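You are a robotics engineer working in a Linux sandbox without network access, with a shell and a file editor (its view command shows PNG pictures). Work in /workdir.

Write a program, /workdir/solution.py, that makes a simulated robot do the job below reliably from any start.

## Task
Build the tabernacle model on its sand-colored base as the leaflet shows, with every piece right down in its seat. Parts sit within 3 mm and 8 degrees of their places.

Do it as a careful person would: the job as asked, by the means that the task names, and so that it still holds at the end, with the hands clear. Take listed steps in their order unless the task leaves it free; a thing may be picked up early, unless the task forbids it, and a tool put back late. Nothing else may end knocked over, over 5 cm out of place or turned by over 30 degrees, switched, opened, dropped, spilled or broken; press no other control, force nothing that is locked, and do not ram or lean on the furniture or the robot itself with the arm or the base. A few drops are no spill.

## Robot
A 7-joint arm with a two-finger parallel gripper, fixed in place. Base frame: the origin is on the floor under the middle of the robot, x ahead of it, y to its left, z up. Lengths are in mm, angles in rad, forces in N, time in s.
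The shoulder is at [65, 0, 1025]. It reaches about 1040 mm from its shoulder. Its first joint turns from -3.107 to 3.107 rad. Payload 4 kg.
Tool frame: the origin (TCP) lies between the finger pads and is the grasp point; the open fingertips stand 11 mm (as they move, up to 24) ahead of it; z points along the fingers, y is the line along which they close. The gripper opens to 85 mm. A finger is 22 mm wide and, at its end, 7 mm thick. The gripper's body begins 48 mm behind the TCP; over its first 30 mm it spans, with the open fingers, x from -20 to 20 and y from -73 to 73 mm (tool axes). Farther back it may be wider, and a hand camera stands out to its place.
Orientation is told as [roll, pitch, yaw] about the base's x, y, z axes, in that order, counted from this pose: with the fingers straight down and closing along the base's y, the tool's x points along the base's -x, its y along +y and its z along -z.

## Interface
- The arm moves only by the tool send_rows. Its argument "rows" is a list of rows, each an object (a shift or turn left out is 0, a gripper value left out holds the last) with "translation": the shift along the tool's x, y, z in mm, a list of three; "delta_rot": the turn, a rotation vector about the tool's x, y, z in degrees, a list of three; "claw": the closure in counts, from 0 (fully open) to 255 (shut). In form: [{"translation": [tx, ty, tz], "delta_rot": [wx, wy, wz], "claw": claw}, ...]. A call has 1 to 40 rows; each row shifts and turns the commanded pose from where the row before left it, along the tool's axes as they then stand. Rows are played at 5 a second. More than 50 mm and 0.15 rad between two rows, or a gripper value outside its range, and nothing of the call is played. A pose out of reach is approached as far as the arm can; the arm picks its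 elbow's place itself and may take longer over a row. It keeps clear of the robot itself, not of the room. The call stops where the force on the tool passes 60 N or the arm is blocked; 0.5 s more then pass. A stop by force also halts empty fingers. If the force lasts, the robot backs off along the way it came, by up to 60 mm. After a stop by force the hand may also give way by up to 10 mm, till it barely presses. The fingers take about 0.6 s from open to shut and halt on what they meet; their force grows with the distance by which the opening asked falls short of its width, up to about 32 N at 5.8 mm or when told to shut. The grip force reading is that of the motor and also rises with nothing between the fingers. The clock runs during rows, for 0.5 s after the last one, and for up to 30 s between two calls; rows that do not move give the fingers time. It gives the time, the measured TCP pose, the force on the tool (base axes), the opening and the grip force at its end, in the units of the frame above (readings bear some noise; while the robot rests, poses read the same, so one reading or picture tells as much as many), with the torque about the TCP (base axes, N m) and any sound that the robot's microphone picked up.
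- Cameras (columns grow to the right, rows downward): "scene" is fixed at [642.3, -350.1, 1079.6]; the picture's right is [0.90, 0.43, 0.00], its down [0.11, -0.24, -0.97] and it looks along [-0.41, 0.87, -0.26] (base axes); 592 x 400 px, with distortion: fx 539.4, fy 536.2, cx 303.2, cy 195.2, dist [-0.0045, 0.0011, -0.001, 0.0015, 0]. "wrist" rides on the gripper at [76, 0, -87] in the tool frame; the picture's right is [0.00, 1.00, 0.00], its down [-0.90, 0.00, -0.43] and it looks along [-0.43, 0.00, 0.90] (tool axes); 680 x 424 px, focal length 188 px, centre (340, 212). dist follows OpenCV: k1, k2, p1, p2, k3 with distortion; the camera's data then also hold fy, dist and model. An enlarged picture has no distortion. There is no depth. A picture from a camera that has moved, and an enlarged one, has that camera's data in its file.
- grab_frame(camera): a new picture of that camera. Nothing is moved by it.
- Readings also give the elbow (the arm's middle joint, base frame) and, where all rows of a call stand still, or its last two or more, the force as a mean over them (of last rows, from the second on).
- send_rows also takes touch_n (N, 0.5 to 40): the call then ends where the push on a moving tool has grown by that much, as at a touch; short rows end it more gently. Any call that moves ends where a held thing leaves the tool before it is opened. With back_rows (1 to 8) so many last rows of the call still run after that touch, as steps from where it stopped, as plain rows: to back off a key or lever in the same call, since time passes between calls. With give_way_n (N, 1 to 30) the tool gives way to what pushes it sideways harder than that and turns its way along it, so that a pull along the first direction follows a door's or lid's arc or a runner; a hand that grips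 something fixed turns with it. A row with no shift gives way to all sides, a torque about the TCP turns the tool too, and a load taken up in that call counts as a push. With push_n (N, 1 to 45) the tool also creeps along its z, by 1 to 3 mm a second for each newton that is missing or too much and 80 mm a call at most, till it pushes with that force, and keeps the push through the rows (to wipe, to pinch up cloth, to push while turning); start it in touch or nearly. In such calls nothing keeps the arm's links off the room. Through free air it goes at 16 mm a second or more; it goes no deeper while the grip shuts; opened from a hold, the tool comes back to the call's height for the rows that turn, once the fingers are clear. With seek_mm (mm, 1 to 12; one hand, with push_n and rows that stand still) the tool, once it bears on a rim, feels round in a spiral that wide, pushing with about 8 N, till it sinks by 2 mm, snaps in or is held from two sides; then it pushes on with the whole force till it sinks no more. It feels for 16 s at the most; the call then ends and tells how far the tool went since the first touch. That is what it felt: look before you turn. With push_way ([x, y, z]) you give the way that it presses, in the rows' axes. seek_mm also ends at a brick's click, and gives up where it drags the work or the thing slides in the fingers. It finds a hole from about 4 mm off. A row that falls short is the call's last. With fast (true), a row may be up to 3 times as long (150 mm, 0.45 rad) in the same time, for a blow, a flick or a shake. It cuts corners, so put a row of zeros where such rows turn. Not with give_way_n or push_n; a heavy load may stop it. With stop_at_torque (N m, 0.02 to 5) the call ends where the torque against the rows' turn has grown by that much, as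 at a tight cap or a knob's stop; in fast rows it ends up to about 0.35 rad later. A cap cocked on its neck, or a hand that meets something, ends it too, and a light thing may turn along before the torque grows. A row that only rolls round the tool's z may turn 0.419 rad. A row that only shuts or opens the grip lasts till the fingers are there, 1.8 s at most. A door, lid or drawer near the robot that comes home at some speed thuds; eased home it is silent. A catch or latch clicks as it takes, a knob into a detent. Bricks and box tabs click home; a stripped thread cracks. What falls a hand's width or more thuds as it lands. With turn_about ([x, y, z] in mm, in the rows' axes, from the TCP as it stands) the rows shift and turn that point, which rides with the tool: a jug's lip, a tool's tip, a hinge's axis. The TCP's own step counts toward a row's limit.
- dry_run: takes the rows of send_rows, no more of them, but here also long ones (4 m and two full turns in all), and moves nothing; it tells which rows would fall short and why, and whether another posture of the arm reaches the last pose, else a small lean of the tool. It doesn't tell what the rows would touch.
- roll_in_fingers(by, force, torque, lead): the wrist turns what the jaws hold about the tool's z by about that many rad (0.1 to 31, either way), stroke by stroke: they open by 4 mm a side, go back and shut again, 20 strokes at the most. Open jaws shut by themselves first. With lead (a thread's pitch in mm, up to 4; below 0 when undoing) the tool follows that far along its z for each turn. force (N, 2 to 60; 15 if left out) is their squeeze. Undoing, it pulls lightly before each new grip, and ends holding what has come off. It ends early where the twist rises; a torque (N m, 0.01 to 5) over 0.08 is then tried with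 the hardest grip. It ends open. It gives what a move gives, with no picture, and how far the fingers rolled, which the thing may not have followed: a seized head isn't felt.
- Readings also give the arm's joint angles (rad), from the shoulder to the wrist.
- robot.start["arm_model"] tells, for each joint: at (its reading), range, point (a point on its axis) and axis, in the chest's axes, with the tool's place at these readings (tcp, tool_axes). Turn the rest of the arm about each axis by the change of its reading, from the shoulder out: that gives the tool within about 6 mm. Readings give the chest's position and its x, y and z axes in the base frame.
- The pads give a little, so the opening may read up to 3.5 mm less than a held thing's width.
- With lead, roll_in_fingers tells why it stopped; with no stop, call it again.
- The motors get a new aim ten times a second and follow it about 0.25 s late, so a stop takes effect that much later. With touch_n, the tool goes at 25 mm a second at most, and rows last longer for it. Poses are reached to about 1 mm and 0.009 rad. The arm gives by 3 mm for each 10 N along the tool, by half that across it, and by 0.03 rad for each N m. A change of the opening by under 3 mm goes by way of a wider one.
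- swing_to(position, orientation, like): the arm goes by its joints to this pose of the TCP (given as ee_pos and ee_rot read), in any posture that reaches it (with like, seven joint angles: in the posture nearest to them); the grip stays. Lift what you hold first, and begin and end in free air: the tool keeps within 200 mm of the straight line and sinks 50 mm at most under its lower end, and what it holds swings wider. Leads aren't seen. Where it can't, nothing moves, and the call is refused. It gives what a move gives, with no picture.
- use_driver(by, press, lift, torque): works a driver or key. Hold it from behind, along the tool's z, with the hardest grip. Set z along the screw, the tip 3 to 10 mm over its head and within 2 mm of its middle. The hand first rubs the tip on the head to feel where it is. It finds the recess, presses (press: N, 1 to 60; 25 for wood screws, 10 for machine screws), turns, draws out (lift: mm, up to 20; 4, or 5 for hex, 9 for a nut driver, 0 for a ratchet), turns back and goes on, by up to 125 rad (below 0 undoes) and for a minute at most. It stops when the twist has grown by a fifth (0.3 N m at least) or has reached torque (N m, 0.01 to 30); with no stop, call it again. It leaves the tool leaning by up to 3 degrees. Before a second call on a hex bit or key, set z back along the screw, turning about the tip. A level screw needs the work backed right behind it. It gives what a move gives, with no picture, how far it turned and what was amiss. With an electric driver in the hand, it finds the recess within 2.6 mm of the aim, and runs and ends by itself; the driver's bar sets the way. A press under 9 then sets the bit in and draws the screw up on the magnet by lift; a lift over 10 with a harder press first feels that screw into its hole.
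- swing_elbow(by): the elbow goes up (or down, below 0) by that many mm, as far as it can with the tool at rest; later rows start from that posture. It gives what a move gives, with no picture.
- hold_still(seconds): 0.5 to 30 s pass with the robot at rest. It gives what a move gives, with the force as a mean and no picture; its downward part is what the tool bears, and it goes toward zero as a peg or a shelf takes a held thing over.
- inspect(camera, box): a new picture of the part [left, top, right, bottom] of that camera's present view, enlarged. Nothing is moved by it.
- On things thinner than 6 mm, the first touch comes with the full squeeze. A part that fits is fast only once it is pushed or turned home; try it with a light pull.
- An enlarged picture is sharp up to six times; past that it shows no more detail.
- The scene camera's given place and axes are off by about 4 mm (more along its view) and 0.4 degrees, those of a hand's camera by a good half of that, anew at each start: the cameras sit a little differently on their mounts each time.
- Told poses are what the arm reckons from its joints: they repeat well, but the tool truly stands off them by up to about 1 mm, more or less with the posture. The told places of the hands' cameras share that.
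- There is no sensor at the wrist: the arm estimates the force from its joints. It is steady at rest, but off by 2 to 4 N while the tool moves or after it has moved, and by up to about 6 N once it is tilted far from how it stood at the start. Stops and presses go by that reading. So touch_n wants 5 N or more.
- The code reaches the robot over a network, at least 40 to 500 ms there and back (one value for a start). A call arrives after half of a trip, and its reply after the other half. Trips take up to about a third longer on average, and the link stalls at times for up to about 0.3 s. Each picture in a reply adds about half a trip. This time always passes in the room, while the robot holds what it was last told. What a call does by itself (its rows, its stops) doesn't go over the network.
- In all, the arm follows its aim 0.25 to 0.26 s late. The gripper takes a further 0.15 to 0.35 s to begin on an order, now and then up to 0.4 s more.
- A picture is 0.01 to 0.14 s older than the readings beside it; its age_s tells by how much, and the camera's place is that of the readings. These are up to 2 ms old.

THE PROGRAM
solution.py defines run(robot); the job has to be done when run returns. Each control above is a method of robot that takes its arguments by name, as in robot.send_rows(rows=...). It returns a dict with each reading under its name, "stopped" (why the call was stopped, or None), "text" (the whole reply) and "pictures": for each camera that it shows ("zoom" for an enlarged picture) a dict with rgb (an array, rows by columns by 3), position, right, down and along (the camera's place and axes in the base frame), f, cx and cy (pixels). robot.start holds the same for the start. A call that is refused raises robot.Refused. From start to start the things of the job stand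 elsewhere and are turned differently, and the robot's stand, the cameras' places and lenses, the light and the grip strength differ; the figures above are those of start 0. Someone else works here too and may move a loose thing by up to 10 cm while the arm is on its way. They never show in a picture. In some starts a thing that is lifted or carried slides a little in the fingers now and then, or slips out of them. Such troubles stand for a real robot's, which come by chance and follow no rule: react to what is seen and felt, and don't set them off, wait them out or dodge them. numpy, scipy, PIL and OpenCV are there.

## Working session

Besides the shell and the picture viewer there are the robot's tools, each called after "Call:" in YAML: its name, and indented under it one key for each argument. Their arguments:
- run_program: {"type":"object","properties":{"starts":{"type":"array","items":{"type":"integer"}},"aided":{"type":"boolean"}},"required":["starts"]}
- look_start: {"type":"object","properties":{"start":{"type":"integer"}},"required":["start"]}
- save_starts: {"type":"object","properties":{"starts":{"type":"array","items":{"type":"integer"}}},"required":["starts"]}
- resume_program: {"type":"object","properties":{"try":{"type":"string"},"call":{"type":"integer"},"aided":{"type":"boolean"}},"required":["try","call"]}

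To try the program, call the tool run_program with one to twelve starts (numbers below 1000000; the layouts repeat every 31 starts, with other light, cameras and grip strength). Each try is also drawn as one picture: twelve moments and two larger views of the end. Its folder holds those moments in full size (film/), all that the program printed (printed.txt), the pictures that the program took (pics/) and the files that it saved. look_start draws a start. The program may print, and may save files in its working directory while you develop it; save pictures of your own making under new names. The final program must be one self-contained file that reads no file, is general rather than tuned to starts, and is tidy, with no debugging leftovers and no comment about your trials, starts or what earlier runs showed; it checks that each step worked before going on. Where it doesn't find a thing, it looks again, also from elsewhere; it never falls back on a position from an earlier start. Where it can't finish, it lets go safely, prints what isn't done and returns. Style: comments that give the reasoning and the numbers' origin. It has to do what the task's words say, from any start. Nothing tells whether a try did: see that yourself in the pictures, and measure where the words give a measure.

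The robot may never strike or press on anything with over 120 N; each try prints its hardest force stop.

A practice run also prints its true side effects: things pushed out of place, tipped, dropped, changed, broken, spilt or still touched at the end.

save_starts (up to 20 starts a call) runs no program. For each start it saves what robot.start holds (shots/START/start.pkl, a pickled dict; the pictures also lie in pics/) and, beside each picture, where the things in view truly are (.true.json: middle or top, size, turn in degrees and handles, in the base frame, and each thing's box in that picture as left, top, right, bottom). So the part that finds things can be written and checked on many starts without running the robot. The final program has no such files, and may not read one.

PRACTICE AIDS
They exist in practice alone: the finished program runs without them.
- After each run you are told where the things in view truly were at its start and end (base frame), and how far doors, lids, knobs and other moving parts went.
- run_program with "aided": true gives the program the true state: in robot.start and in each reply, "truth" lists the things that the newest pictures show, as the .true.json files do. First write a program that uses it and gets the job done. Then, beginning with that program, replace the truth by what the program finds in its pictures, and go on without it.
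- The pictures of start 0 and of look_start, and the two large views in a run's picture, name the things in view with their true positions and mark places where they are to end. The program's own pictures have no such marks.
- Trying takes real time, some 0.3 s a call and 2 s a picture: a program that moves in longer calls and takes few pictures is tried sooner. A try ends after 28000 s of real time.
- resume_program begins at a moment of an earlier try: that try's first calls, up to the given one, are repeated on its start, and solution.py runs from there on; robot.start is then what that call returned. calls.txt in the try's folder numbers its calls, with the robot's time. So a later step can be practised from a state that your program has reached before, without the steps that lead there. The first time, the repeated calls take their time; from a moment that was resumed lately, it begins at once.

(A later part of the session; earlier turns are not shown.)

View /tmp/m.png

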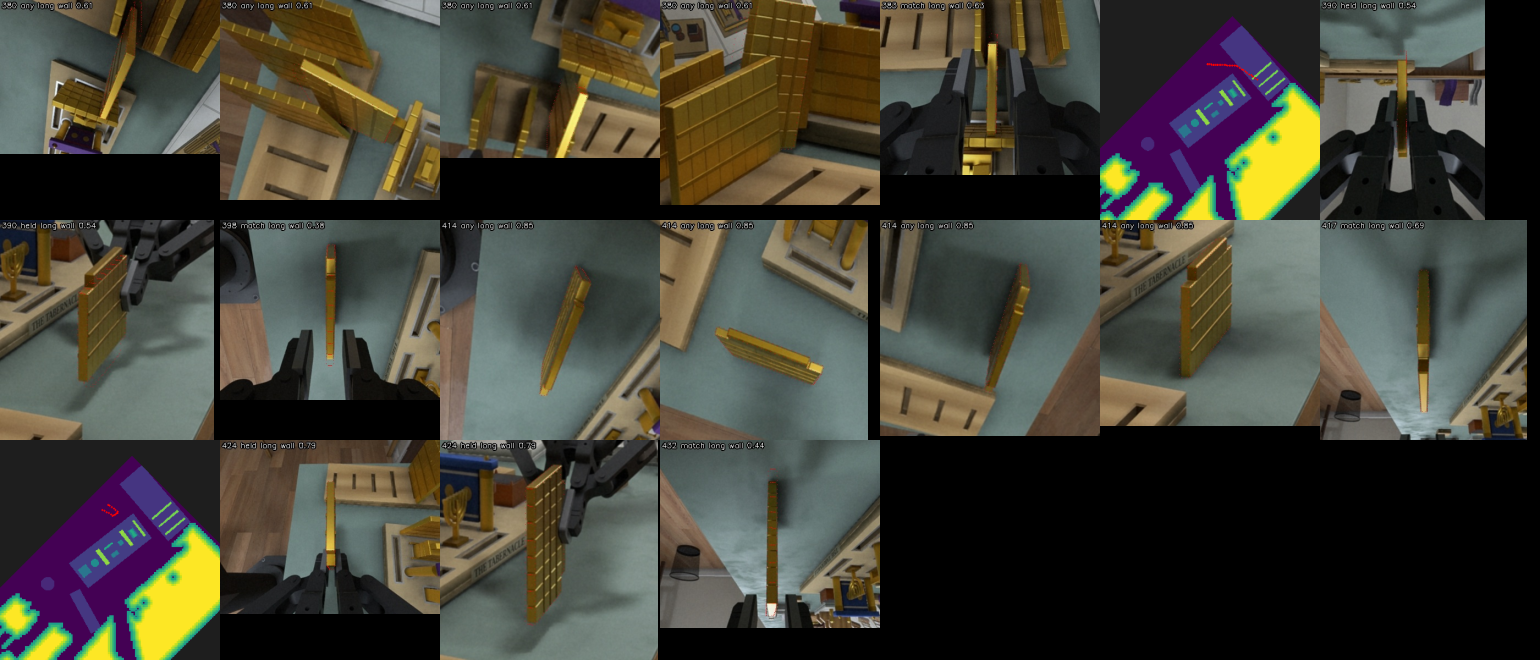

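```bash
cd /workdir && wc -l src/*.py && cat src/f_job.py
```

```text
   235 src/a_geometry.py
   204 src/b_kit.py
   640 src/c_vision.py
   260 src/d_arm.py
   343 src/e_plan.py
   613 src/f_job.py
  2295 total


# -------------------------------------------------------------------------------------------------------- the job

TABLE_GUESS = 740.0     # a table's height, to start the search; the true one is measured on the base
HIGH = 115              # of the travelling hand over the table: 15 over the tallest thing, a long wall on its end
LOOK_FROM = 55          # back from the grip pose; from here the fingers don't hide the piece
HOVER = 5               # of a piece over its seat's mouth, for the last look
FOUND = 0.5             # least rating of a match
WIDTH_TOLERANCE = 2.6   # between the opening read and the piece's width; the pads give a little
MOVES = 14              # for each seat, counting those that fail and those that only turn a piece over
RACK_PITCH = 42         # of the slots for veil, screen and walls
WALL_RACK = Shape(None, [box(120, 304, (0, 16), spacing=3)])
PILLAR_RACK = Shape(None, [box(180, 46, (0, 16), spacing=3)])
BASIN_BLOCK = Shape(None, [lathe([(52, 0), (52, 12)])])
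# What to look for in a wide picture, in this order: the cue, its height over the table, and what it may be.
CUES = [('purple', 55, [VEIL]), ('blue', 55, [SCREEN]), ('water', 26, [BASIN]), ('island', 15, FURNITURE),
        ('copper', 22, [BRONZE, FOOT, BASIN]),
        ('gold', 22, [CHEST, COVER, LAMPSTAND, TABLE, INCENSE, PILLAR, SHORT_WALL, LONG_WALL])]


@dataclass(eq=False)
class Piece:
    kind: Kind
    pose: np.ndarray
    shape: Shape            # what shows of it
    astray: bool = False    # it has left its place in the layout
    studied: bool = False   # its pose comes from several sides

    @property
    def middle(self):
        return apply(self.pose, self.shape.middle)


def corners(shape, T, margin=0.0):
    return apply(T, list(itertools.product(*zip(shape.low - margin, shape.high + margin))))


def misfit(T, goal):
    """How a piece at T is off its goal: sideways and upwards in mm, and its tilt in degrees."""
    off = inverse(goal) @ T
    return norm(apply(off, FOOT_POINT)[:2]), off[2, 3], tilt_of(off)


def sits_right(kind, T, goal):
    """The task allows 3 mm; a tilt of 3 degrees takes a wall's or a pillar's middle 2 mm aside.

    Nothing can be lower than its seat, so a few mm that way are the camera's error.
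    """
    aside, up, tilt = misfit(T, goal)
    turn = np.degrees(norm(turn_between(T, kind.nearest_likeness(goal, T))))
    return aside < 2.2 and -6 < up < 3 and turn < 7 and tilt < (3 if kind.shape.high[2] > 60 else 6)


class Builder:
    def __init__(self, robot):
        self.arm = Arm(robot)
        self.seats = leaflet_order()
        self.base = None
        self.table = None
        self.side_view = False      # whether the fixed camera shows the base well enough to measure with
        self.loose = []             # the pieces found and not yet seated
        self.seated = {}            # seat -> its piece's measured pose in the base's frame
        self.holders = {}           # shape of a rack -> its pose
        self.held = None            # the kind of piece in the fingers
        self.grip = None            # how it sits in them
        self.last_seen = None       # where a piece was before it went missing
        self.stance = None          # the tool pose that the hand was last sent to grip or leave at
        self.failed = []

    # What is known

    @property
    def table_z(self):
        return self.base[2, 3] - BASE_HEIGHT

    def riders(self, but=None):
        return [(seat.kind.seated, T) for seat, T in self.seated.items() if seat is not but]

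    def built(self, but=None):
        return [(shape, self.base @ T) for shape, T in self.riders(but)]

    def lying_about(self, but=None):
        return [(p.shape, p.pose) for p in self.loose if p is not but]

    def pieces(self, but=None):
        return self.built(but) + self.lying_about(but)

    def things(self, but=None):
        return [(BASE, self.base), *self.holders.items(), *self.pieces(but)]

    def surroundings(self, but=None):
        return Surroundings(self.things(but), self.table, self.arm.linkage, self.failed)

    def missing(self, kind):
        """Whether a piece of this kind is still to be seated and isn't located."""
        return sum(s.kind is kind and s not in self.seated for s in self.seats) > sum(p.kind is kind for p in self.loose)

    def goal(self, seat, base=None):
        """Where a piece is to end; one that rests on others follows them, as they have some play in their seats."""
        play = np.mean([self.seated[s][:3, 3] - s.place for s in seat.on], axis=0) * (1, 1, 0) if seat.on else 0 * X
        return (self.base if base is None else base) @ shifted(seat.pose, play.clip(-0.6, 0.6))

    # Getting about with the empty hand

    def raised(self, T):
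        """The tool pose, raised so that the hand passes over everything on the table."""
        return shifted(T, Z * max(0, self.table_z + HIGH - lowest(hand_at(T, 0))))

    def travel(self, target, **options):
        start, end = self.raised(self.arm.tool), self.raised(target)
        dip = max(self.raised(T)[2, 3] - T[2, 3] for T in path(start, end, self.arm.pivot, 40))
        self.arm.move(shifted(start, Z * dip), shifted(end, Z * dip), target, settle=2, **options)

    def go_to_view(self, target):
        """Goes to a pose high over the table. The fingers open wide, out of the picture.

        Up there the arm has room to get back into its usual posture.
        """
        arm = self.arm
        if self.base is not None:
            target = self.raised(target)
            if self.raised(arm.tool)[2, 3] > arm.tool[2, 3] + 3:
                arm.move(self.raised(arm.tool), settle=1)
        if not arm.reach(target, opening=85) or (arm.twist > 0.4 and slant_of(target) < 1):
            arm.swing(target)
            arm.move(target, opening=85)

    def from_aside(self, points):
        """The fixed camera's view, in a list. It looks from low down, so it tells the heights that the hand's can't."""
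        return [self.arm.look(points, 5, 'scene')] if self.side_view else []

    # Finding the base, and the cameras' true places

    def base_guesses(self):
        """Places to look for the base: where the fixed camera suggests it, then all round in front of the robot."""
        view = self.arm.look(camera='scene')
        learn_cast(view, view.lens)
        for _, T in spot_base(view, TABLE_GUESS)[:1]:
            if 300 < norm(T[:2, 3] - SHOULDER[:2]) < 900:
                yield T[:3, 3]
        for angle in rad([45, 0, 85, -45, -85]):
            yield np.array([SHOULDER[0] + 550 * np.cos(angle), 550 * np.sin(angle), TABLE_GUESS + BASE_HEIGHT])

    def sight_base(self, guess):
        """Looks for the base from above a place; gives the view and the base's Fit in it, or None."""
        for _ in range(2):
            self.go_to_view(viewpoint(guess, 380))
            wide = self.arm.look()
            learn_cast(wide, wide.lens)
            spots = spot_base(wide, guess[2] - BASE_HEIGHT, self.holders.items())
            if not spots or spots[0][0] < (0.4 if self.seated else 0.7):
                return None
            T = spots[0][1]
            view = self.arm.look(corners(BASE, T, 15), 4)
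            fit = max((fit_base(view, T @ pose(turn=Z * turn), 14, (10, 10, 20, 1, 1, 4), self.riders())
                       for turn in (0, np.pi)), key=lambda fit: fit.support)
            if fit.support > (0.45 if self.seated else 0.6) and fit.count > 100:    # the pieces shade its rims
                return view, fit
            guess = np.r_[T[:2, 3], guess[2]]
        return None

    def find_base(self):
        """Locates the base and calibrates the cameras on it. Gives the wide pictures that were taken on the way."""
        first = next(filter(None, map(self.sight_base, self.base_guesses())), None)
        if first is None:
            raise Trouble("the base isn't in sight")
        self.base = first[1].pose
        sightings, wides = [(first[0], self.base)], []
        # Opposite yaws tell the camera's offset across the tool, different tilts its offset along it.
        for around, tilt in ((90, 22), (90, -12), (270, -12), (270, 22)):
            self.go_to_view(viewpoint(self.base[:3, 3], 270, around, tilt))
            view = self.arm.look(corners(BASE, self.base), 3)
            fit = fit_base(view, self.base, 16, (10, 10, 10, 1.5, 1.5, 3))
            if fit.support > 0.6:
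                sightings.append((view, fit.pose))
            wides += [self.arm.look()] if tilt < 0 else []
        self.base, disagreement = calibrate(sightings, self.arm.lenses['wrist'])
        if len(sightings) < 4 or disagreement > 2:
            raise Trouble("the views of the base don't agree")
        self.side_view = register(self.arm.look(corners(BASE, self.base, 20), 4, 'scene'), self.base)
        return wides

    def note_base(self, T):
        self.base = pose((*T[:2, 3], self.base[2, 3]), Z * heading(T))

    def see_base(self, view, others=()):
        """The base's pose in a close view. A piece seen with it then shares the errors of the arm's reckoning.

        The base lies loose, and a piece on its way in may push it by some mm.
        """
        hiding = self.riders(), [*self.lying_about(), *others]
        fit = fit_base(view, self.base, 0, (1.5, 1.5, 0.7, 0.15, 0.15, 0.5), *hiding)
        if fit.count < 40:      # the hand and the pieces hide nearly all of it
            return fit.pose if fit.support > 0.7 else self.base
        if fit.support < 0.7:
            pushed = fit_base(view, self.base, 9, (2, 2, 0.7, 0.15, 0.15, 1), *hiding)
            fit = pushed if pushed.support > fit.support + 0.04 else fit
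        if fit.support < 0.35:
            raise Trouble("the base isn't where it was")
        self.note_base(fit.pose)
        return fit.pose

    def relocate_base(self):
        """Looks at the whole base where it was; if it isn't plainly there, seeks it afresh."""
        self.go_to_view(overhead(self.base))
        fit = fit_base(self.arm.look(corners(BASE, self.base, 15), 4), self.base, 14, (3, 3, 0.7, 0.15, 0.15, 2),
                       self.riders(), self.lying_about())
        sighting = self.sight_base(self.base[:3, 3]) if fit.support < 0.6 else None
        if sighting and sighting[1].support > fit.support + 0.05:
            fit = sighting[1]
        if fit.support < 0.35:
            raise Trouble("the base isn't in sight")
        self.note_base(fit.pose)

    # Finding the pieces

    def identify(self, view, spot, kinds):
        """The upright piece that best explains a spot, after its rating."""
        rated = []
        for kind in kinds:
            floor = self.table_z + kind.rest
            place = (*view.at_height(view.pixels(spot), floor + kind.laid_out.middle[2])[:2], floor)
            reach = 14 + 0.45 * kind.laid_out.radius
            score, T = match(view, kind.laid_out, upright_poses(kind, place), reach, self.pieces())
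            rated.append((score, Piece(kind, T, kind.laid_out)))
        return max(rated, key=lambda r: r[0])

    def add(self, piece):
        """Notes a piece of the layout, and its holder.

        Veil and screen give the line of their rack, in which the walls follow at the same pitch.
        """
        self.loose.append(piece)
        curtains = [p.pose for kind in (VEIL, SCREEN) for p in self.loose if p.kind is kind]
        pillars = np.array([p.pose[:3, 3] for p in self.loose if p.kind is PILLAR])
        if piece.kind in (VEIL, SCREEN) and len(curtains) == 2:
            pitch = curtains[1][:3, 3] - curtains[0][:3, 3]
            if abs(norm(pitch) - RACK_PITCH) < 4:
                way = unit(sum(T[:3, 1] * np.sign(T[:3, 1] @ pitch) for T in curtains) + unit(pitch))
                slots = [pose(curtains[1][:3, 3] + way * RACK_PITCH * i, Z * np.arctan2(-way[0], way[1]))
                         for i in range(1, 6)]
                self.loose = [p for p in self.loose if p.kind not in (SHORT_WALL, LONG_WALL)]
                self.loose += [Piece(kind, T, kind.laid_out) for kind, T in zip([SHORT_WALL] + [LONG_WALL] * 4, slots)]
                self.holders[WALL_RACK] = shifted(slots[1], -Z * LONG_WALL.rest)
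        elif piece.kind is PILLAR and len(pillars) == 4:
            way = np.linalg.svd(pillars - pillars.mean(axis=0))[2][0]
            self.holders[PILLAR_RACK] = pose(pillars.mean(axis=0) - Z * PILLAR.rest, Z * np.arctan2(way[1], way[0]))
        elif piece.kind is BASIN:
            self.holders[BASIN_BLOCK] = pose(piece.pose[:3, 3] - Z * BASIN.rest)

    def overviews(self, *first):
        """Wide pictures of the table from one side after another, each with the place that it is aimed at."""
        round_base = [(0, -50, 180), (220, -30, 150), (-220, -30, 210), (0, 70, 270), (0, -130, 90)]
        for place, around in [*[(p, 180) for p in first], *[(apply(self.base, (x, y, 0)), a) for x, y, a in round_base]]:
            place = np.array([*place[:2], self.table_z])
            self.go_to_view(viewpoint(place, 400, around))
            yield self.arm.panorama(), place

    def recognise(self, wide, centre):
        """Notes the pieces that are plain to see from where the arm stands. Gives the doubtful ones, the best first."""
        close, doubtful = None, []
        for cue, height, kinds in CUES:
            spots = find_spots(wide, cue, self.table_z + height, self.pieces())
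            for spot, _ in sorted(spots, key=lambda s: norm(s[0] - centre) + 4 * s[1])[:20]:
                sought = list(filter(self.missing, kinds))
                u, v = np.round(wide.pixels(spot)).astype(int)
                if sought and norm(spot - centre) < 480 and not grown(wide.draw(self.pieces()), 4)[v, u]:
                    region = spot + np.array(list(both(55, 55, 25)))
                    if close is None or not close.shows(close.pixels(region)).all():
                        close = self.arm.look(region, 4)
                    score, piece = self.identify(close, spot, sought)
                    if score > FOUND + 0.15:
                        self.add(piece)
                    elif score > FOUND - 0.1:
                        doubtful.append((score, piece))
        return [piece for _, piece in sorted(doubtful, key=lambda d: -d[0])]

    def survey(self, wides):
        """Locates the pieces as they are laid out, and maps the table. A doubtful match gets a closer look."""
        for wide, centre in self.overviews():
            wides.append(wide)
            for guess in self.recognise(wide, centre)[:10]:
                if self.missing(guess.kind):
                    self.go_to_view(viewpoint(guess.middle, 240))
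                    view = self.arm.look(corners(guess.shape, guess.pose, 35), 4)
                    kinds = {seat.kind for seat in self.seats if seat.kind.shape.colour == guess.shape.colour}
< truncated lines 296-330 >
...sures a piece afresh from close by; tells whether it is there as it was thought to be."""
        view, others = self.arm.look(corners(piece.shape, piece.pose, 16), 5), self.pieces(but=piece)
        yaws = (0, -5, 5, -12, 12) if piece.kind.turns or tilt_of(piece.pose) > 1 else (0,)
        score, T = match(view, piece.shape, [turned_about(piece.middle, Z * rad(yaw)) @ piece.pose for yaw in yaws],
                         15, others)
        studied, piece.studied = piece.studied, False
        if score > FOUND + 0.08:
            piece.pose = piece.kind.nearest_likeness(T, piece.pose)
            return not (piece.astray and other_way_up([view], piece.kind, T, others))
        return studied and not is_gone(view, piece.shape, piece.pose, others)       # it may only glare from here

    # Moving one piece

    def choose(self, seat):
        """A piece for the seat and the plan for its next move. One that is astray comes first, then the nearest."""
        goal = self.goal(seat)
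        pieces = sorted((p for p in self.loose if p.kind is seat.kind),
                        key=lambda p: (not p.astray, norm(p.pose[:2, 3] - SHOULDER[:2])))
        astray = [p for p in pieces if p.astray]
        for some in (astray, pieces[len(astray):]):
            for play, planner, piece in itertools.product((PLAY_TO_TAKE, TIGHT_PLAY), (plan_transfer, plan_regrasp), some):
                plan = planner(seat.kind, piece.pose, goal, self.surroundings(but=piece), play)
                if plan:
                    return piece, plan
        self.loose = [p for p in self.loose if p not in astray]     # to be sought and measured anew
        raise Trouble('there is no way to grip it' if pieces else "it isn't in sight")

    def hold(self, kind, grip):
        self.held, self.grip = kind, grip
        self.arm.pivot = grip.pivot if kind else Z * fingertips(self.arm.width)

    def take(self, piece, plan):
        arm, grip = self.arm, plan.grip
        piece.pose, self.stance, self.last_seen = plan.start, grip.stance(plan.start), piece.middle
        opening = grip.opening(piece.pose, plan.play)
        if plan.steep or arm.twist > 0.9:
            self.go_to_view(overhead(piece.pose))
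        arm.pivot = Z * fingertips(grip.width)
        self.travel(grip.stance(piece.pose, LOOK_FROM), opening=opening)
        if not self.measure(piece):
            self.loose.remove(piece)
            raise Trouble("it isn't where it was")
        stance = grip.stance(piece.pose)
        if self.surroundings(but=piece).room(hand_at(stance, opening)) < 0:
            raise Trouble('there is no room for the hand where it stands now')
        # The fingertips come forward as they shut, and have to stay off the table.
        stance = shifted(stance, Z * max(0, self.table_z + 0.2 - lowest(hand_at(stance, grip.width))))
        arm.move(grip.stance(piece.pose, LOOK_FROM - 8), settle=1)
        arm.move(stance, step=5, touch_n=TOUCH)
        if norm((arm.tool - stance)[:3, 3]) > 1:
            arm.move(stance)
        arm.set_opening(0)
        if abs(arm.width - grip.width) > WIDTH_TOLERANCE:
            raise Trouble(f'the fingers closed to {arm.width} mm instead of {grip.width}')
        self.loose.remove(piece)
        # The pads square the piece up and centre it between them; along them it stays where it stood.
        along_pads = (apply(inverse(arm.tool) @ piece.pose, grip.centre) - apply(grip.piece, grip.centre)) * (1, 0, 1)
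        self.hold(piece.kind, replace(grip, piece=shifted(grip.piece, along_pads)))
        arm.move(shifted(arm.tool, Z * 14), step=6, settle=1, touch_n=20)       # gently, out of its rack

    def easiest(self, places, play):
        """Of (pose, cost) pairs, the pose to which the held piece is most easily brought, or None."""
        around, best = self.surroundings(), (np.inf, None)
        for place, cost in places:
            for T in self.held.likenesses(place):
                turn = cost + 0.25 * abs(turning(self.arm.tool, self.grip.tool_for(T))[1])
                total = turn + stance_cost(self.held, self.grip, T, play, around, best[0] - turn)
                if total < best[0]:
                    best = total, T
        return best[1]

    def carry(self, place, offset):
        self.stance, end = self.grip.stance(place), shifted(self.grip.tool_for(place), offset)
        route = low_route(self.arm.tool, end, self.grip, self.held.shape, self.surroundings())
        self.arm.move(route[0], *route, step=20, halts=False)

    def see_grip(self, shape):
        """Measures how the piece sits in the fingers; gives the hand camera's view."""
        if abs(self.arm.width - self.grip.width) > WIDTH_TOLERANCE:
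            raise Trouble('it slipped in the fingers')
        region = corners(self.held.shape, self.arm.tool @ self.grip.piece, 22)
        views = [self.arm.look(region, 3), *self.from_aside(region)]
        fit = fit_held(views, shape, self.grip.piece, self.pieces())
        if fit.support < 0.5 and self.side_view:        # something may stand in the fixed camera's way
            alone = fit_held(views[:1], shape, self.grip.piece, self.pieces())
            fit = alone if alone.support > fit.support + 0.15 else fit
        if fit.support < 0.35:
            raise Trouble("it can't be made out in the fingers")
        self.hold(self.held, replace(self.grip, piece=fit.pose))
        return views[0]

    def see_held(self, seat):
        """Looks at the piece in the fingers and the base together. Gives the piece's pose and its goal's, as seen."""
        kind = self.held
        sunk = (self.arm.tool @ self.grip.piece)[2, 3] < self.goal(seat)[2, 3] + kind.plunge - 1
        view = self.see_grip(kind.seated if sunk else kind.shape)
        piece = view.tool @ self.grip.piece
        return piece, kind.nearest_likeness(self.goal(seat, self.see_base(view, [(kind.shape, piece)])), piece)

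    def correction(self, piece, goal, rise):
        """The tool pose that brings the piece, seen at `piece`, to this height over its goal."""
        return shifted(goal, Z * rise) @ inverse(piece) @ self.arm.tool

    def way_in(self, seat):
        """The level direction in which a piece over its seat gains most room from its neighbours; zero if it has none."""
        over = shifted(self.goal(seat), Z * (seat.kind.plunge + HOVER))

        def room(way):
            return sum(gap([(seat.kind.shape, shifted(over, way * by))], self.built()) for by in (3, 7, 12)) - norm(way)

        return max((self.base[:3, :3] @ (x, y, 0) for x in (0, -1, 1) for y in (0, -1, 1)), key=room)

    def approach(self, seat):
        """Brings the held piece to just over its seat, from the side where there is room."""
        arm, way, hover = self.arm, self.way_in(seat), seat.kind.plunge + HOVER
        goal = self.easiest([(self.goal(seat), 0)], PLAY_TO_LEAVE)
        if goal is None:
            raise Trouble('the grip leaves no room at the seat')
        self.carry(goal, 12 * way + Z * (hover + 9))
        over = shifted(self.correction(*self.see_held(seat), hover), 2 * way)
        arm.move(shifted(over, Z * max(0, arm.tool[2, 3] - over[2, 3])), step=5, settle=1)
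        arm.move(over, step=5, touch_n=TOUCH)

    def insert(self, seat):
        """Aims the piece by sight and lowers it into its seat. Gives its pose and its goal's, as seen at the end."""
        arm, plunge = self.arm, seat.kind.plunge
        for _ in range(3):
            piece, goal = self.see_held(seat)
            over, home = (self.correction(piece, goal, rise) for rise in (plunge + 3, -2))
            arm.move(over, step=3, settle=2)
            arm.reach(home, step=2, touch_n=TOUCH)
            piece, goal = self.see_held(seat)
            aside, up, _ = misfit(piece, goal)
            if aside < 4 and 2 <= up < plunge + 2:
                arm.wiggle()
                arm.reach(shifted(arm.tool, -Z * (up + 1)), step=2, touch_n=TOUCH)
                piece, goal = self.see_held(seat)
                aside, up, _ = misfit(piece, goal)
            if aside < 2.5 and up < 2:
                return piece, goal
            arm.move(shifted(arm.tool, Z * max(2, plunge + HOVER - up)), step=4)
        raise Trouble("it won't go down into its seat")

    def let_go(self, piece, goal):
        """Opens and draws back. A wall that went in leaning would stay so; the loosened fingers set it upright."""
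        arm, width, closing_line = self.arm, self.grip.width, self.arm.tool[:3, 1]
        lean = apply(goal - piece, self.grip.centre) @ closing_line
        self.last_seen = apply(piece, self.held.shape.middle)
        self.hold(None, None)
        if abs(lean) > 1:
            arm.set_opening(width + 4)
            arm.reach(shifted(arm.tool, closing_line * np.clip(lean, -7, 7)), step=2)
        arm.set_opening(width + 2 * PLAY_TO_LEAVE)
        arm.move(shifted(arm.tool, Z * 25), shifted(arm.tool, Z * LOOK_FROM), step=12)

    def set_down(self, place=None):
        """Sets the held piece down on the table: at a given place, or else where that is easiest, upright if it can be."""
        arm, kind = self.arm, self.held
        here = arm.tool @ self.grip.piece
        if place is None:
            stages = stages_for(kind, apply(here, kind.shape.middle), self.surroundings())
            place = self.easiest([(T, cost + tilt_of(T)) for T, cost in stages], PLAY_TO_TAKE)
        if place is None:
            raise Trouble('there is no place to set it down')
        self.carry(place, Z * CLEARANCE)
        with contextlib.suppress(Trouble):      # if it can't be made out, the touch still finds the table
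            self.see_grip(kind.shape)
        down = self.grip.stance(place)
        arm.move(shifted(down, Z * max(8, arm.tool[2, 3] - down[2, 3])), step=5, settle=1)
        arm.reach(shifted(down, -Z * 3), step=2, touch_n=TOUCH)
        self.loose.append(Piece(kind, place, kind.shape, astray=True))
        self.let_go(place, place)

    def see_seated(self, seat, view):
        """Measures the piece in a seat. Gives its Fit, in the base's frame, and whether it is right down in the seat."""
        shape = seat.kind.seated
        base = self.see_base(view, [(shape, self.goal(seat))])
        fit = fit_seated(view, shape, self.goal(seat, base), self.pieces(but=seat))
        right = fit.support > 0.35 and sits_right(seat.kind, fit.pose, self.goal(seat, base))
        return replace(fit, pose=inverse(base) @ fit.pose), right

    def advance(self, seat):
        """One move towards filling the seat."""
        piece, plan = self.choose(seat)
        self.take(piece, plan)
        if plan.staging:
            self.set_down(plan.goal)
            return
        self.approach(seat)
        self.let_go(*self.insert(seat))
        fit, right = self.see_seated(seat, self.arm.look(corners(seat.kind.seated, self.goal(seat), 30), 3.5))
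        if not right:
            raise Trouble("it doesn't seem to sit right after the release")
        self.seated[seat] = fit.pose

    def free_hand(self):
        """Sets down what the hand holds, opens it and lifts it clear."""
        arm = self.arm
        if self.held and arm.width > 2:
            arm.reach(shifted(arm.tool, Z * 14), step=5, settle=1)
            self.set_down()
        if self.held:
            self.last_seen = apply(arm.tool @ self.grip.piece, self.held.shape.middle)
            self.hold(None, None)
        arm.set_opening(arm.width + 2 * PLAY_TO_LEAVE)
        arm.reach(self.raised(arm.tool), step=10)

    def take_stock(self, seat):
        """Seeks the seat's piece if it is missing. It may turn out to be in the seat."""
        if self.missing(seat.kind):
            self.seek(seat.kind)
        for piece in self.loose:
            if piece.kind is seat.kind and sits_right(seat.kind, piece.pose, self.goal(seat)):
                self.loose.remove(piece)
                self.seated[seat] = inverse(self.base) @ piece.pose
                return

    def fill(self, seat):
        """Moves the seat's piece until it is seated; gives up early if three times running no move comes about."""
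        troubled, idle, self.failed = False, 0, []
        for _ in range(MOVES):
            try:
                if troubled:
                    self.free_hand()
                    self.relocate_base()
                troubled, self.stance = False, None
                self.take_stock(seat)
                if seat not in self.seated:
                    self.advance(seat)
                if seat in self.seated:
                    return
            except Trouble as trouble:
                print(f'{seat.kind.name}: {trouble}')
                troubled = True
                self.failed += [] if self.stance is None else [self.stance]
            idle = idle + 1 if self.stance is None else 0
            if idle == 3:
                break
        raise Trouble(f'the {seat.kind.name} could not be seated')

    # The whole

    def review(self):
        """Looks over the finished model from up to four sides. Gives the seats whose pieces look wrong from them all.

        A piece that carries another is mostly hidden by it, and is right if that one is.
        """
        doubtful = [seat for seat in self.seats if not any(seat in other.on for other in self.seats)]
        for around, tilt in ((180, 0), (90, 10), (270, 10), (180, 25)):
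            if doubtful:
                self.go_to_view(viewpoint(apply(self.base, (-20, 0, 30)), 260, around, tilt))
                view = self.arm.look(corners(BASE, shifted(self.base, Z * 40)), 3)
                with contextlib.suppress(Trouble):
                    doubtful = [seat for seat in doubtful if not self.see_seated(seat, view)[1]]
        return doubtful

    def build(self):
        for attempt in range(3):
            try:
                self.survey(self.find_base())
                break
            except Trouble:
                if attempt == 2:
                    raise
        for seat in self.seats:
            self.fill(seat)
        for seat in self.review():
            del self.seated[seat]
            self.last_seen = apply(self.goal(seat), seat.kind.shape.middle)
            self.fill(seat)

    def withdraw(self):
        """Ends with the hand empty and clear. What can't be carried to a free place is lowered where it is."""
        if self.table is None:
            return
        with contextlib.suppress(Trouble):
            self.free_hand()
        if self.held:
            self.arm.reach(shifted(self.arm.tool, Z * (self.table_z - self.arm.tool[2, 3])), step=4, touch_n=TOUCH)
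            self.hold(None, None)
            self.free_hand()


def run(robot):
    builder = Builder(robot)
    try:
        builder.build()
    except Trouble as trouble:
        undone = ', '.join(seat.kind.name for seat in builder.seats if seat not in builder.seated)
        print(f'Stopped: {trouble}. Not done: {undone}')
    with contextlib.suppress(Trouble):
        builder.withdraw()
```

```bash
cd /workdir && cat src/e_plan.py
```

```text
# ----------------------------------------------------------------------------------------------- choosing a grip

FOOT_POINT = 5 * Z      # of a piece: halfway down its seat, where it pivots if it is leant
LEAN_LIMIT = 6.0        # degrees; 0.6 mm of play a side over a seat's 10 mm depth allows 6.8
PLAY_TO_TAKE, PLAY_TO_LEAVE = 6.0, 3.5      # between each pad and the piece, before the grip and after it
TIGHT_PLAY = 2.2        # for a piece that lies close by something; its place is known to about 1 mm
STEEP = 25              # degrees; with the hand slanted more than this, the arm's posture can go astray


@dataclass
class Surroundings:
    things: list            # (shape, pose) of all that is known
    table: Table
    linkage: Linkage
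    failed: list            # tool poses at which something went wrong, so that the next attempt differs

    def room(self, movers):
        return min(gap(movers, self.things), lowest(movers) - self.table.z)

    def crowding(self, movers):
        """A mild cost for coming near the clutter."""
        return sum(ROOM_ENOUGH - shape.distance(apply(inverse(T), self.table.clutter)) for shape, T in movers) / 10


def hand_at(T, opening):
    return [(fingers(round(opening)), T), (WRIST, T)]


@dataclass
class Grip:
    width: float
    piece: np.ndarray       # the piece's pose in the tool's frame
    cost: float

    @property
    def pivot(self):
        return apply(self.piece, FOOT_POINT)

    @property
    def centre(self):
        """The point of the piece that lies between the pads."""
        return apply(inverse(self.piece), Z * (fingertips(self.width) - 8))

    def tool_for(self, T):
        return T @ inverse(self.piece)

    def stance(self, T, back=0.0):
        """The tool's pose at a piece that is at T, or drawn back from it: upwards, but along the pads."""
        tool = self.tool_for(T)
        return shifted(within_reach(tool, self.pivot), back * unit(Z - tool[:3, 1] * tool[2, 1]))

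    def opening(self, T, play):
        """The opening that leaves this play at both pads, also where the hand has to lean and the piece doesn't."""
        aside = apply(inverse(self.tool_for(T)) @ self.stance(T), Z * fingertips(self.width))[1]
        return min(85, self.width + 2 * (play + abs(aside)))


@functools.lru_cache(None)
def grips_of(kind):
    """The ways to hold an upright piece. Straight down is best; a tilt gains reach, or room beside a neighbour.

    A piece that is held off its middle turns when it slides.
    """
    grips = []
    for rank, (width, turn, height) in enumerate(kind.grips):
        for slide, tilt in itertools.product(kind.slides, (0, 10, -10, 20, -20, 30, -30, 38, 45, -45)):
            # The pads turn about a point 8 mm behind their ends, and their corners stay above `height`.
            centre = height + 8 * np.cos(rad(tilt)) + 11 * abs(np.sin(rad(tilt)))
            tool = pose(turn=Z * rad(turn)) @ pose((slide, 0, centre)) @ pointing(0, rad(tilt)) @ \
                pose(Z * (8 - fingertips(width)))
            cost = 0.6 * rank + 0.5 * np.sqrt(abs(slide)) + (0.06 if tilt > 0 else -0.12) * tilt
            grips.append(Grip(width, inverse(tool), cost))
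    return sorted(grips, key=lambda grip: grip.cost)


@functools.lru_cache(None)
def holds_of(kind, awkward=False):
    """The ways to hold a piece that lies any way up: from all round each closing line.

    The more of the pads bears on it the better, but of a piece that lies flat only their corners get hold.
    """
    spots = [(0, 8, 0), (0, 3, 1), (5, 4, 1.5), (-5, 4, 1.5), (8.8, 2.1, 3), (-8.8, 2.1, 3)]    # across, back, cost
    holds = [] if awkward else [replace(grip, cost=grip.cost / 4) for grip in grips_of(kind)]
    for rank, (width, line, centre) in enumerate(kind.awkward if awkward else kind.holds):
        for side, angle, (x, back, cost) in itertools.product((1, -1) if line[2] else (1,), range(0, 360, 15), spots):
            tool = pose(centre, turn_onto(Y, side * line)) @ pose(turn=Y * rad(angle)) @ \
                pose((-x, 0, back - fingertips(width)))
            if gap(hand_at(tool, width + 2), [(kind.shape, pose())]) > 0.3:
                holds.append(Grip(width, inverse(tool), cost + (4 if awkward else 0.5 * rank) + 0.05 * abs(centre[0])))
    return holds


def posture_cost(grip, T, table_z):
    """How awkward it is for the arm to grip a piece that is at T; infinite if it can't."""
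    wanted = grip.tool_for(T)
    slant = slant_of(wanted)
    if slant > 62 or lowest(hand_at(wanted, grip.width)) < table_z + 0.2:
        return np.inf
    tool = within_reach(wanted, grip.pivot)
    lean = np.degrees(np.arccos(min(1, tool[:3, 2] @ wanted[:3, 2])))
    # A hand that leans sideways swings the forearm about the elbow, some 280 mm out, and the last joint with it.
    out, aside, _ = apply(pose(turn=-Z * azimuth(tool[:3, 3])), wrist_centre(tool))
    roll = abs(last_joint(tool) - np.array([0, np.arctan2(aside, max(out - 280, 60))])).max()
    bend = wrist_bend(tool)
    # The last joint stops at 3.05 and the wrist at 2.04; the elbow's swivel, which the arm picks, takes some of that.
    if lean > LEAN_LIMIT or roll > 2.65 or bend > 1.85 or norm(wrist_centre(tool)) < NEAREST:
        return np.inf
    return lean + 4 * max(0.0, lean - 3) + 0.15 * roll + 2 * max(0.0, roll - 1.8) * (slant > STEEP) + \
        0.2 * max(0.0, slant - 45) + 6 * max(0.0, bend - 1.5)


def stance_cost(kind, grip, T, play, around, bound):
    """What speaks against the hand standing at a piece that is at T; infinite if it can't, or if over the bound."""
    cost = posture_cost(grip, T, around.table.z)
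    if cost >= bound:
        return np.inf
    tool = grip.stance(T)
    slant = slant_of(tool)
    cost += 4 * sum(norm((tool - P)[:3, 3]) < 4 and norm(turn_between(tool, P)) < 0.15 for P in around.failed)
    opening = grip.opening(T, play)
    room = ROOM_ENOUGH
    for back in (0, 15, 35):
        hand = hand_at(grip.stance(T, back), opening)
        room = min(room, around.room(hand))
        if room < 0.5 or (slant > 8 and gap(hand, [(kind.shape, T)]) < 0.5):
            return np.inf
    sights = apply(T, kind.shape.points[::12]) + 15 * Z
    eye = apply(tool, CAMERA_ON_TOOL[:3, 3])
    hidden = np.any([shape.hides(apply(inverse(P), sights), apply(inverse(P), eye)) for shape, P in around.things], 0)
    tightness = 0.08 * max(0.0, 9 - room) ** 2 + 6 * max(0.0, 2 - room)
    return cost + tightness + 5 * hidden.mean() + around.crowding(hand_at(tool, opening)) * (1 + (slant / 15) ** 2)


def best_stance(kind, grip, T, play, around, bound=np.inf):
    """The least cost among the piece's likenesses at T, and that likeness."""
    best = bound, None
    for like in kind.likenesses(T):
        cost = stance_cost(kind, grip, like, play, around, best[0])
        if cost < best[0]:
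            best = cost, like
    return best


@dataclass
class Plan:
    grip: Grip
    start: np.ndarray       # the piece's pose where it is taken
    goal: np.ndarray
    cost: float
    play: float             # at the pads when it is taken
    staging: bool = False   # the goal is a place on the table, from which the piece is taken anew

    @property
    def steep(self):
        return max(slant_of(self.grip.tool_for(T)) for T in (self.start, self.goal)) > STEEP

    def workable(self, linkage):
        """Rehearses a steep move, from the view over the piece to the view over its goal."""
        poses = [self.grip.stance(T, back) for T, backs in ((self.start, (100, 0, 30)), (self.goal, (30, 0, 100)))
                 for back in backs]
        return not self.steep or linkage.manages([overhead(self.start), *poses, overhead(self.goal)], self.grip.pivot)


def plan_transfer(kind, start, goal, around, play=PLAY_TO_TAKE):
    """The best grip that suits both ends, or None."""
    best = None
    for grip in grips_of(kind) if tilt_of(start) < 25 else []:
        bound = (best.cost if best else np.inf) - grip.cost
        if bound <= 0:
            break
        taking, at_start = best_stance(kind, grip, start, play, around, bound)
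        if at_start is not None:
            leaving, at_goal = best_stance(kind, grip, goal, PLAY_TO_LEAVE, around, bound - taking)
            plan = Plan(grip, at_start, at_goal, grip.cost + taking + leaving, play)
            if at_goal is not None and plan.workable(around.linkage):
                best = plan
    return best


class Relief:
    """A map of how high things stand over the table round a place, each made broader by a margin."""
    cell, size = 3.0, 500

    def __init__(self, around, centre, margin):
        self.origin = centre[:2] - self.cell * self.size / 2
        heights = np.zeros((self.size, self.size), np.float32)
        solids = [apply(T, solid.corners) for shape, T in around.things for solid in shape.solids]
        solids += list(around.table.clutter[:, None] + [(4, 4, 0), (4, -4, 0), (-4, -4, 0), (-4, 4, 0)])
        for points in sorted(solids, key=lambda points: points[:, 2].max()):
            cells = np.int32(np.rint((points[:, 1::-1] - self.origin[::-1]) / self.cell))
            cv2.fillConvexPoly(heights, cv2.convexHull(cells), points[:, 2].max() - around.table.z)
        self.heights = grown(heights, round(margin / self.cell))

    def at(self, points):
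        cells = ((points[..., :2] - self.origin) / self.cell + 0.5).astype(int).clip(0, self.size - 1)
        return self.heights[cells[..., 0], cells[..., 1]]


def free_places(near, around, count=2):
    """Places on the table that are far from all things and from its edge, and where the hand can tilt every way."""
    relief = Relief(around, near, 0)
    places = relief.origin + relief.cell * np.moveaxis(np.indices(relief.heights.shape), 0, -1)
    clear = relief.cell * cv2.distanceTransform(np.uint8(relief.heights == 0), cv2.DIST_L2, 5)
    merit = np.minimum(clear, 90) + 0.6 * np.minimum(around.table.inset(places), 130) - \
        0.15 * abs(norm(places - SHOULDER[:2], axis=-1) - 520) - 0.04 * norm(places - near[:2], axis=-1)
    for _ in range(count):
        place = places.reshape(-1, 2)[merit.argmax()]
        merit[norm(places - place, axis=-1) < 100] = -np.inf
        yield place


def stages_for(kind, near, around):
    """The poses in which a piece can be set down on the table, each with a cost for how easily it would tip."""
    for place, (down, tipping) in itertools.product(free_places(near, around), kind.undersides[:5]):
        for yaw in range(0, 360 // (1 if down[2] > -0.99 else kind.turns or 360), 45):
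            T = pose(turn=Z * rad(yaw)) @ pose(turn=turn_onto(down, -Z)) @ pose(-kind.shape.middle)
            T = shifted(T, (*place, around.table.z - lowest([(kind.shape, T)])))
            if around.room([(kind.shape, shifted(T, Z * ROOM_ENOUGH))]) > 10:
                yield T, 12 / tipping


def cheapest_chain(taking, leaving, finals):
    """Up to three moves (from place, hold, to place) that lead from place 0 to one with a final cost; or none.

    taking and leaving are tables of costs, by place and hold.
    """
    remaining, levels = finals, []
    for _ in range(3):
        onwards = leaving + remaining[:, None]
        total = taking + onwards.min(axis=0)
        remaining = np.minimum(finals, total.min(axis=1))
        levels.append((remaining < finals, total.argmin(axis=1), onwards.argmin(axis=0)))
    chain, place = [], 0
    for worth_moving, holds, ends in reversed(levels):
        if worth_moving[place]:
            chain.append((place, holds[place], ends[holds[place]]))
            place = chain[-1][2]
    return chain


def plan_regrasp(kind, start, goal, around, play=PLAY_TO_TAKE):
    """For a piece that no grip takes to its goal: the first of up to three moves after which one does; or None.

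    Each move sets it down on the table; taken with the hand tilted one way and left with it tilted the other, it
    has made a quarter turn.
    """
    def possible(holds):
        return [grip for grip in holds if best_stance(kind, grip, start, play, around)[1] is not None]

    holds = holds_of(kind) + possible(holds_of(kind, True))
    if not possible(holds):
        return None
    places, tipping = zip((start, np.inf), *stages_for(kind, apply(start, kind.shape.middle), around))
    finals = np.array([plan.cost if plan else np.inf for plan in
                       [None, *[plan_transfer(kind, T, goal, around) for T in places[1:]]]])
    # A stance is judged by the arm's posture alone until a chain has it; then in full, and the moves are rehearsed.
    costs = np.array([[min(posture_cost(grip, like, around.table.z) for like in likes) for grip in holds]
                      for likes in map(kind.likenesses, places)])
    effort, judged, refused = np.array([grip.cost + 10 for grip in holds]), {}, []
    while len(refused) < 200 and (chain := cheapest_chain(costs + effort, costs + np.c_[list(tipping)], finals)):
        fresh = {(place, hold) for a, hold, b in chain for place in (a, b)} - set(judged)
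        for place, hold in fresh:
            costs[place, hold], judged[place, hold] = best_stance(
                kind, holds[hold], places[place], PLAY_TO_TAKE if place else play,
                replace(around, failed=around.failed + refused))
        if fresh:
            continue
        plans = [Plan(holds[hold], judged[a, hold], judged[b, hold], effort[hold], play, True) for a, hold, b in chain]
        for plan, (a, hold, b) in zip(plans, chain):
            if not plan.workable(around.linkage):       # with another likeness at either end it may be
                refused += [plan.grip.stance(plan.start), plan.grip.stance(plan.goal)]
                del judged[a, hold], judged[b, hold]
                break
        else:
            return plans[0]
    return None


# ---------------------------------------------------------------------------------------------- choosing a route

CLEARANCE = 14          # under a carried piece, which may slide down in the fingers by a centimetre


def low_route(start, end, grip, shape, around):
    """Tool poses that carry a piece from one pose to another, or to over it where it is hemmed in.

    A piece that falls from high up bounces off the table or into the model, so the route goes round things rather
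    than over them and keeps from the table's edge. It has two corners and a stretch on which the hand turns; these
    are drawn by chance, ever closer round the best so far.
    """
    pivot, table = grip.pivot, around.table
    a, b = apply(start, pivot), apply(end, pivot)
    attitude, turn, lean = turning(start, end)
    attitudes = np.array([attitude(s)[:3, :3] for s in np.linspace(0, 1, 65)])
    body = np.concatenate([thinned(apply(grip.piece, shape.points), 6), thinned(fingers(round(grip.width)).points, 11),
                           thinned(WRIST.points, 25)]) - pivot
    bodies = body @ attitudes.transpose(0, 2, 1)
    close, wide = (Relief(around, a, margin) for margin in (6, 18))
    farthest = max(750, *[norm((p - SHOULDER)[:2]) + 10 for p in (a, b)])       # at 750 the hand leans by 6 degrees

    def course(choice, count):
        """The pivot's places, the shares of the turn, and how many rows each step takes at 10 mm or 0.1 rad a row."""
        corners = np.array([a[:2], choice[0:2], choice[2:4], b[:2]])
        s = np.linspace(0, 3, count)
        places = np.column_stack([np.interp(s, range(4), c) for c in corners.T])
        first, last = np.sort(choice[4:6].clip(0, 2.7))
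        shares = ((s - first) / (last + 0.3 - first)).clip(0, 1)
        rows = np.maximum(norm(np.diff(places, axis=0), axis=1) / 10, np.diff(shares) * np.hypot(turn, lean) / 0.1)
        return places, shares, np.r_[0, rows + 1e-6]

    def heights(relief, places, shares):
        offsets = bodies[np.rint(shares * 64).astype(int)]
        return (relief.at(places[:, None] + offsets[..., :2]) - offsets[..., 2]).max(axis=1) + CLEARANCE

    def cost(choice):
        places, shares, rows = course(choice, 46)
        height = heights(close, places, shares)
        fall = 0.8 * height + 0.2 * heights(wide, places, shares)
        radial = places - SHOULDER[:2]
        joint = last_joint(start) + shares * turn - wrapped(np.arctan2(*radial.T[::-1]) - azimuth(a))
        hazard = np.maximum(0, 110 - table.inset(places)) / 25 + np.maximum(0, norm(radial, axis=1) - farthest) + \
            100 * np.maximum(0, abs(joint) - 2.8)
        return (rows + abs(np.gradient(height)) / 12) @ (fall ** 1.5 * (1 + hazard))

    chance = np.random.default_rng(0)
    choices = [np.r_[(2 * a + b)[:2] / 3, (a + 2 * b)[:2] / 3, 0, 3]]
    rated = []
    for spread in (1, 1, 0.6, 0.4, 0.25, 0.15, 0.1):
        rated = sorted(rated + [(cost(choice), choice) for choice in choices], key=lambda r: r[0])[:5]
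        choices = [choice + spread * chance.normal(size=6) * (130, 130, 130, 130, 1.5, 1.5) * (chance.random(6) < 0.7)
                   for _, choice in rated for _ in range(250 // len(rated))]

    places, shares, rows = course(rated[0][1], 900)
    stops = np.searchsorted(np.cumsum(rows), np.linspace(0, rows.sum() - 1e-7, 2 * int(rows.sum()) + 3))
    places, shares = places[stops], shares[stops]
    height = maximum_filter1d(heights(close, places, shares), 5)[::2]       # a row early, as the arm cuts corners
    height[-1] = max(height[-1], b[2] - table.z)
    steps = np.arange(len(height))
    height = (height - 14 * abs(steps[:, None] - steps)).max(axis=1)        # and by 14 mm a row at most
    return [pose((*place, table.z + z)) @ attitude(share) @ pose(-pivot)
            for place, z, share in zip(places[::2], height, shares[::2])]
```

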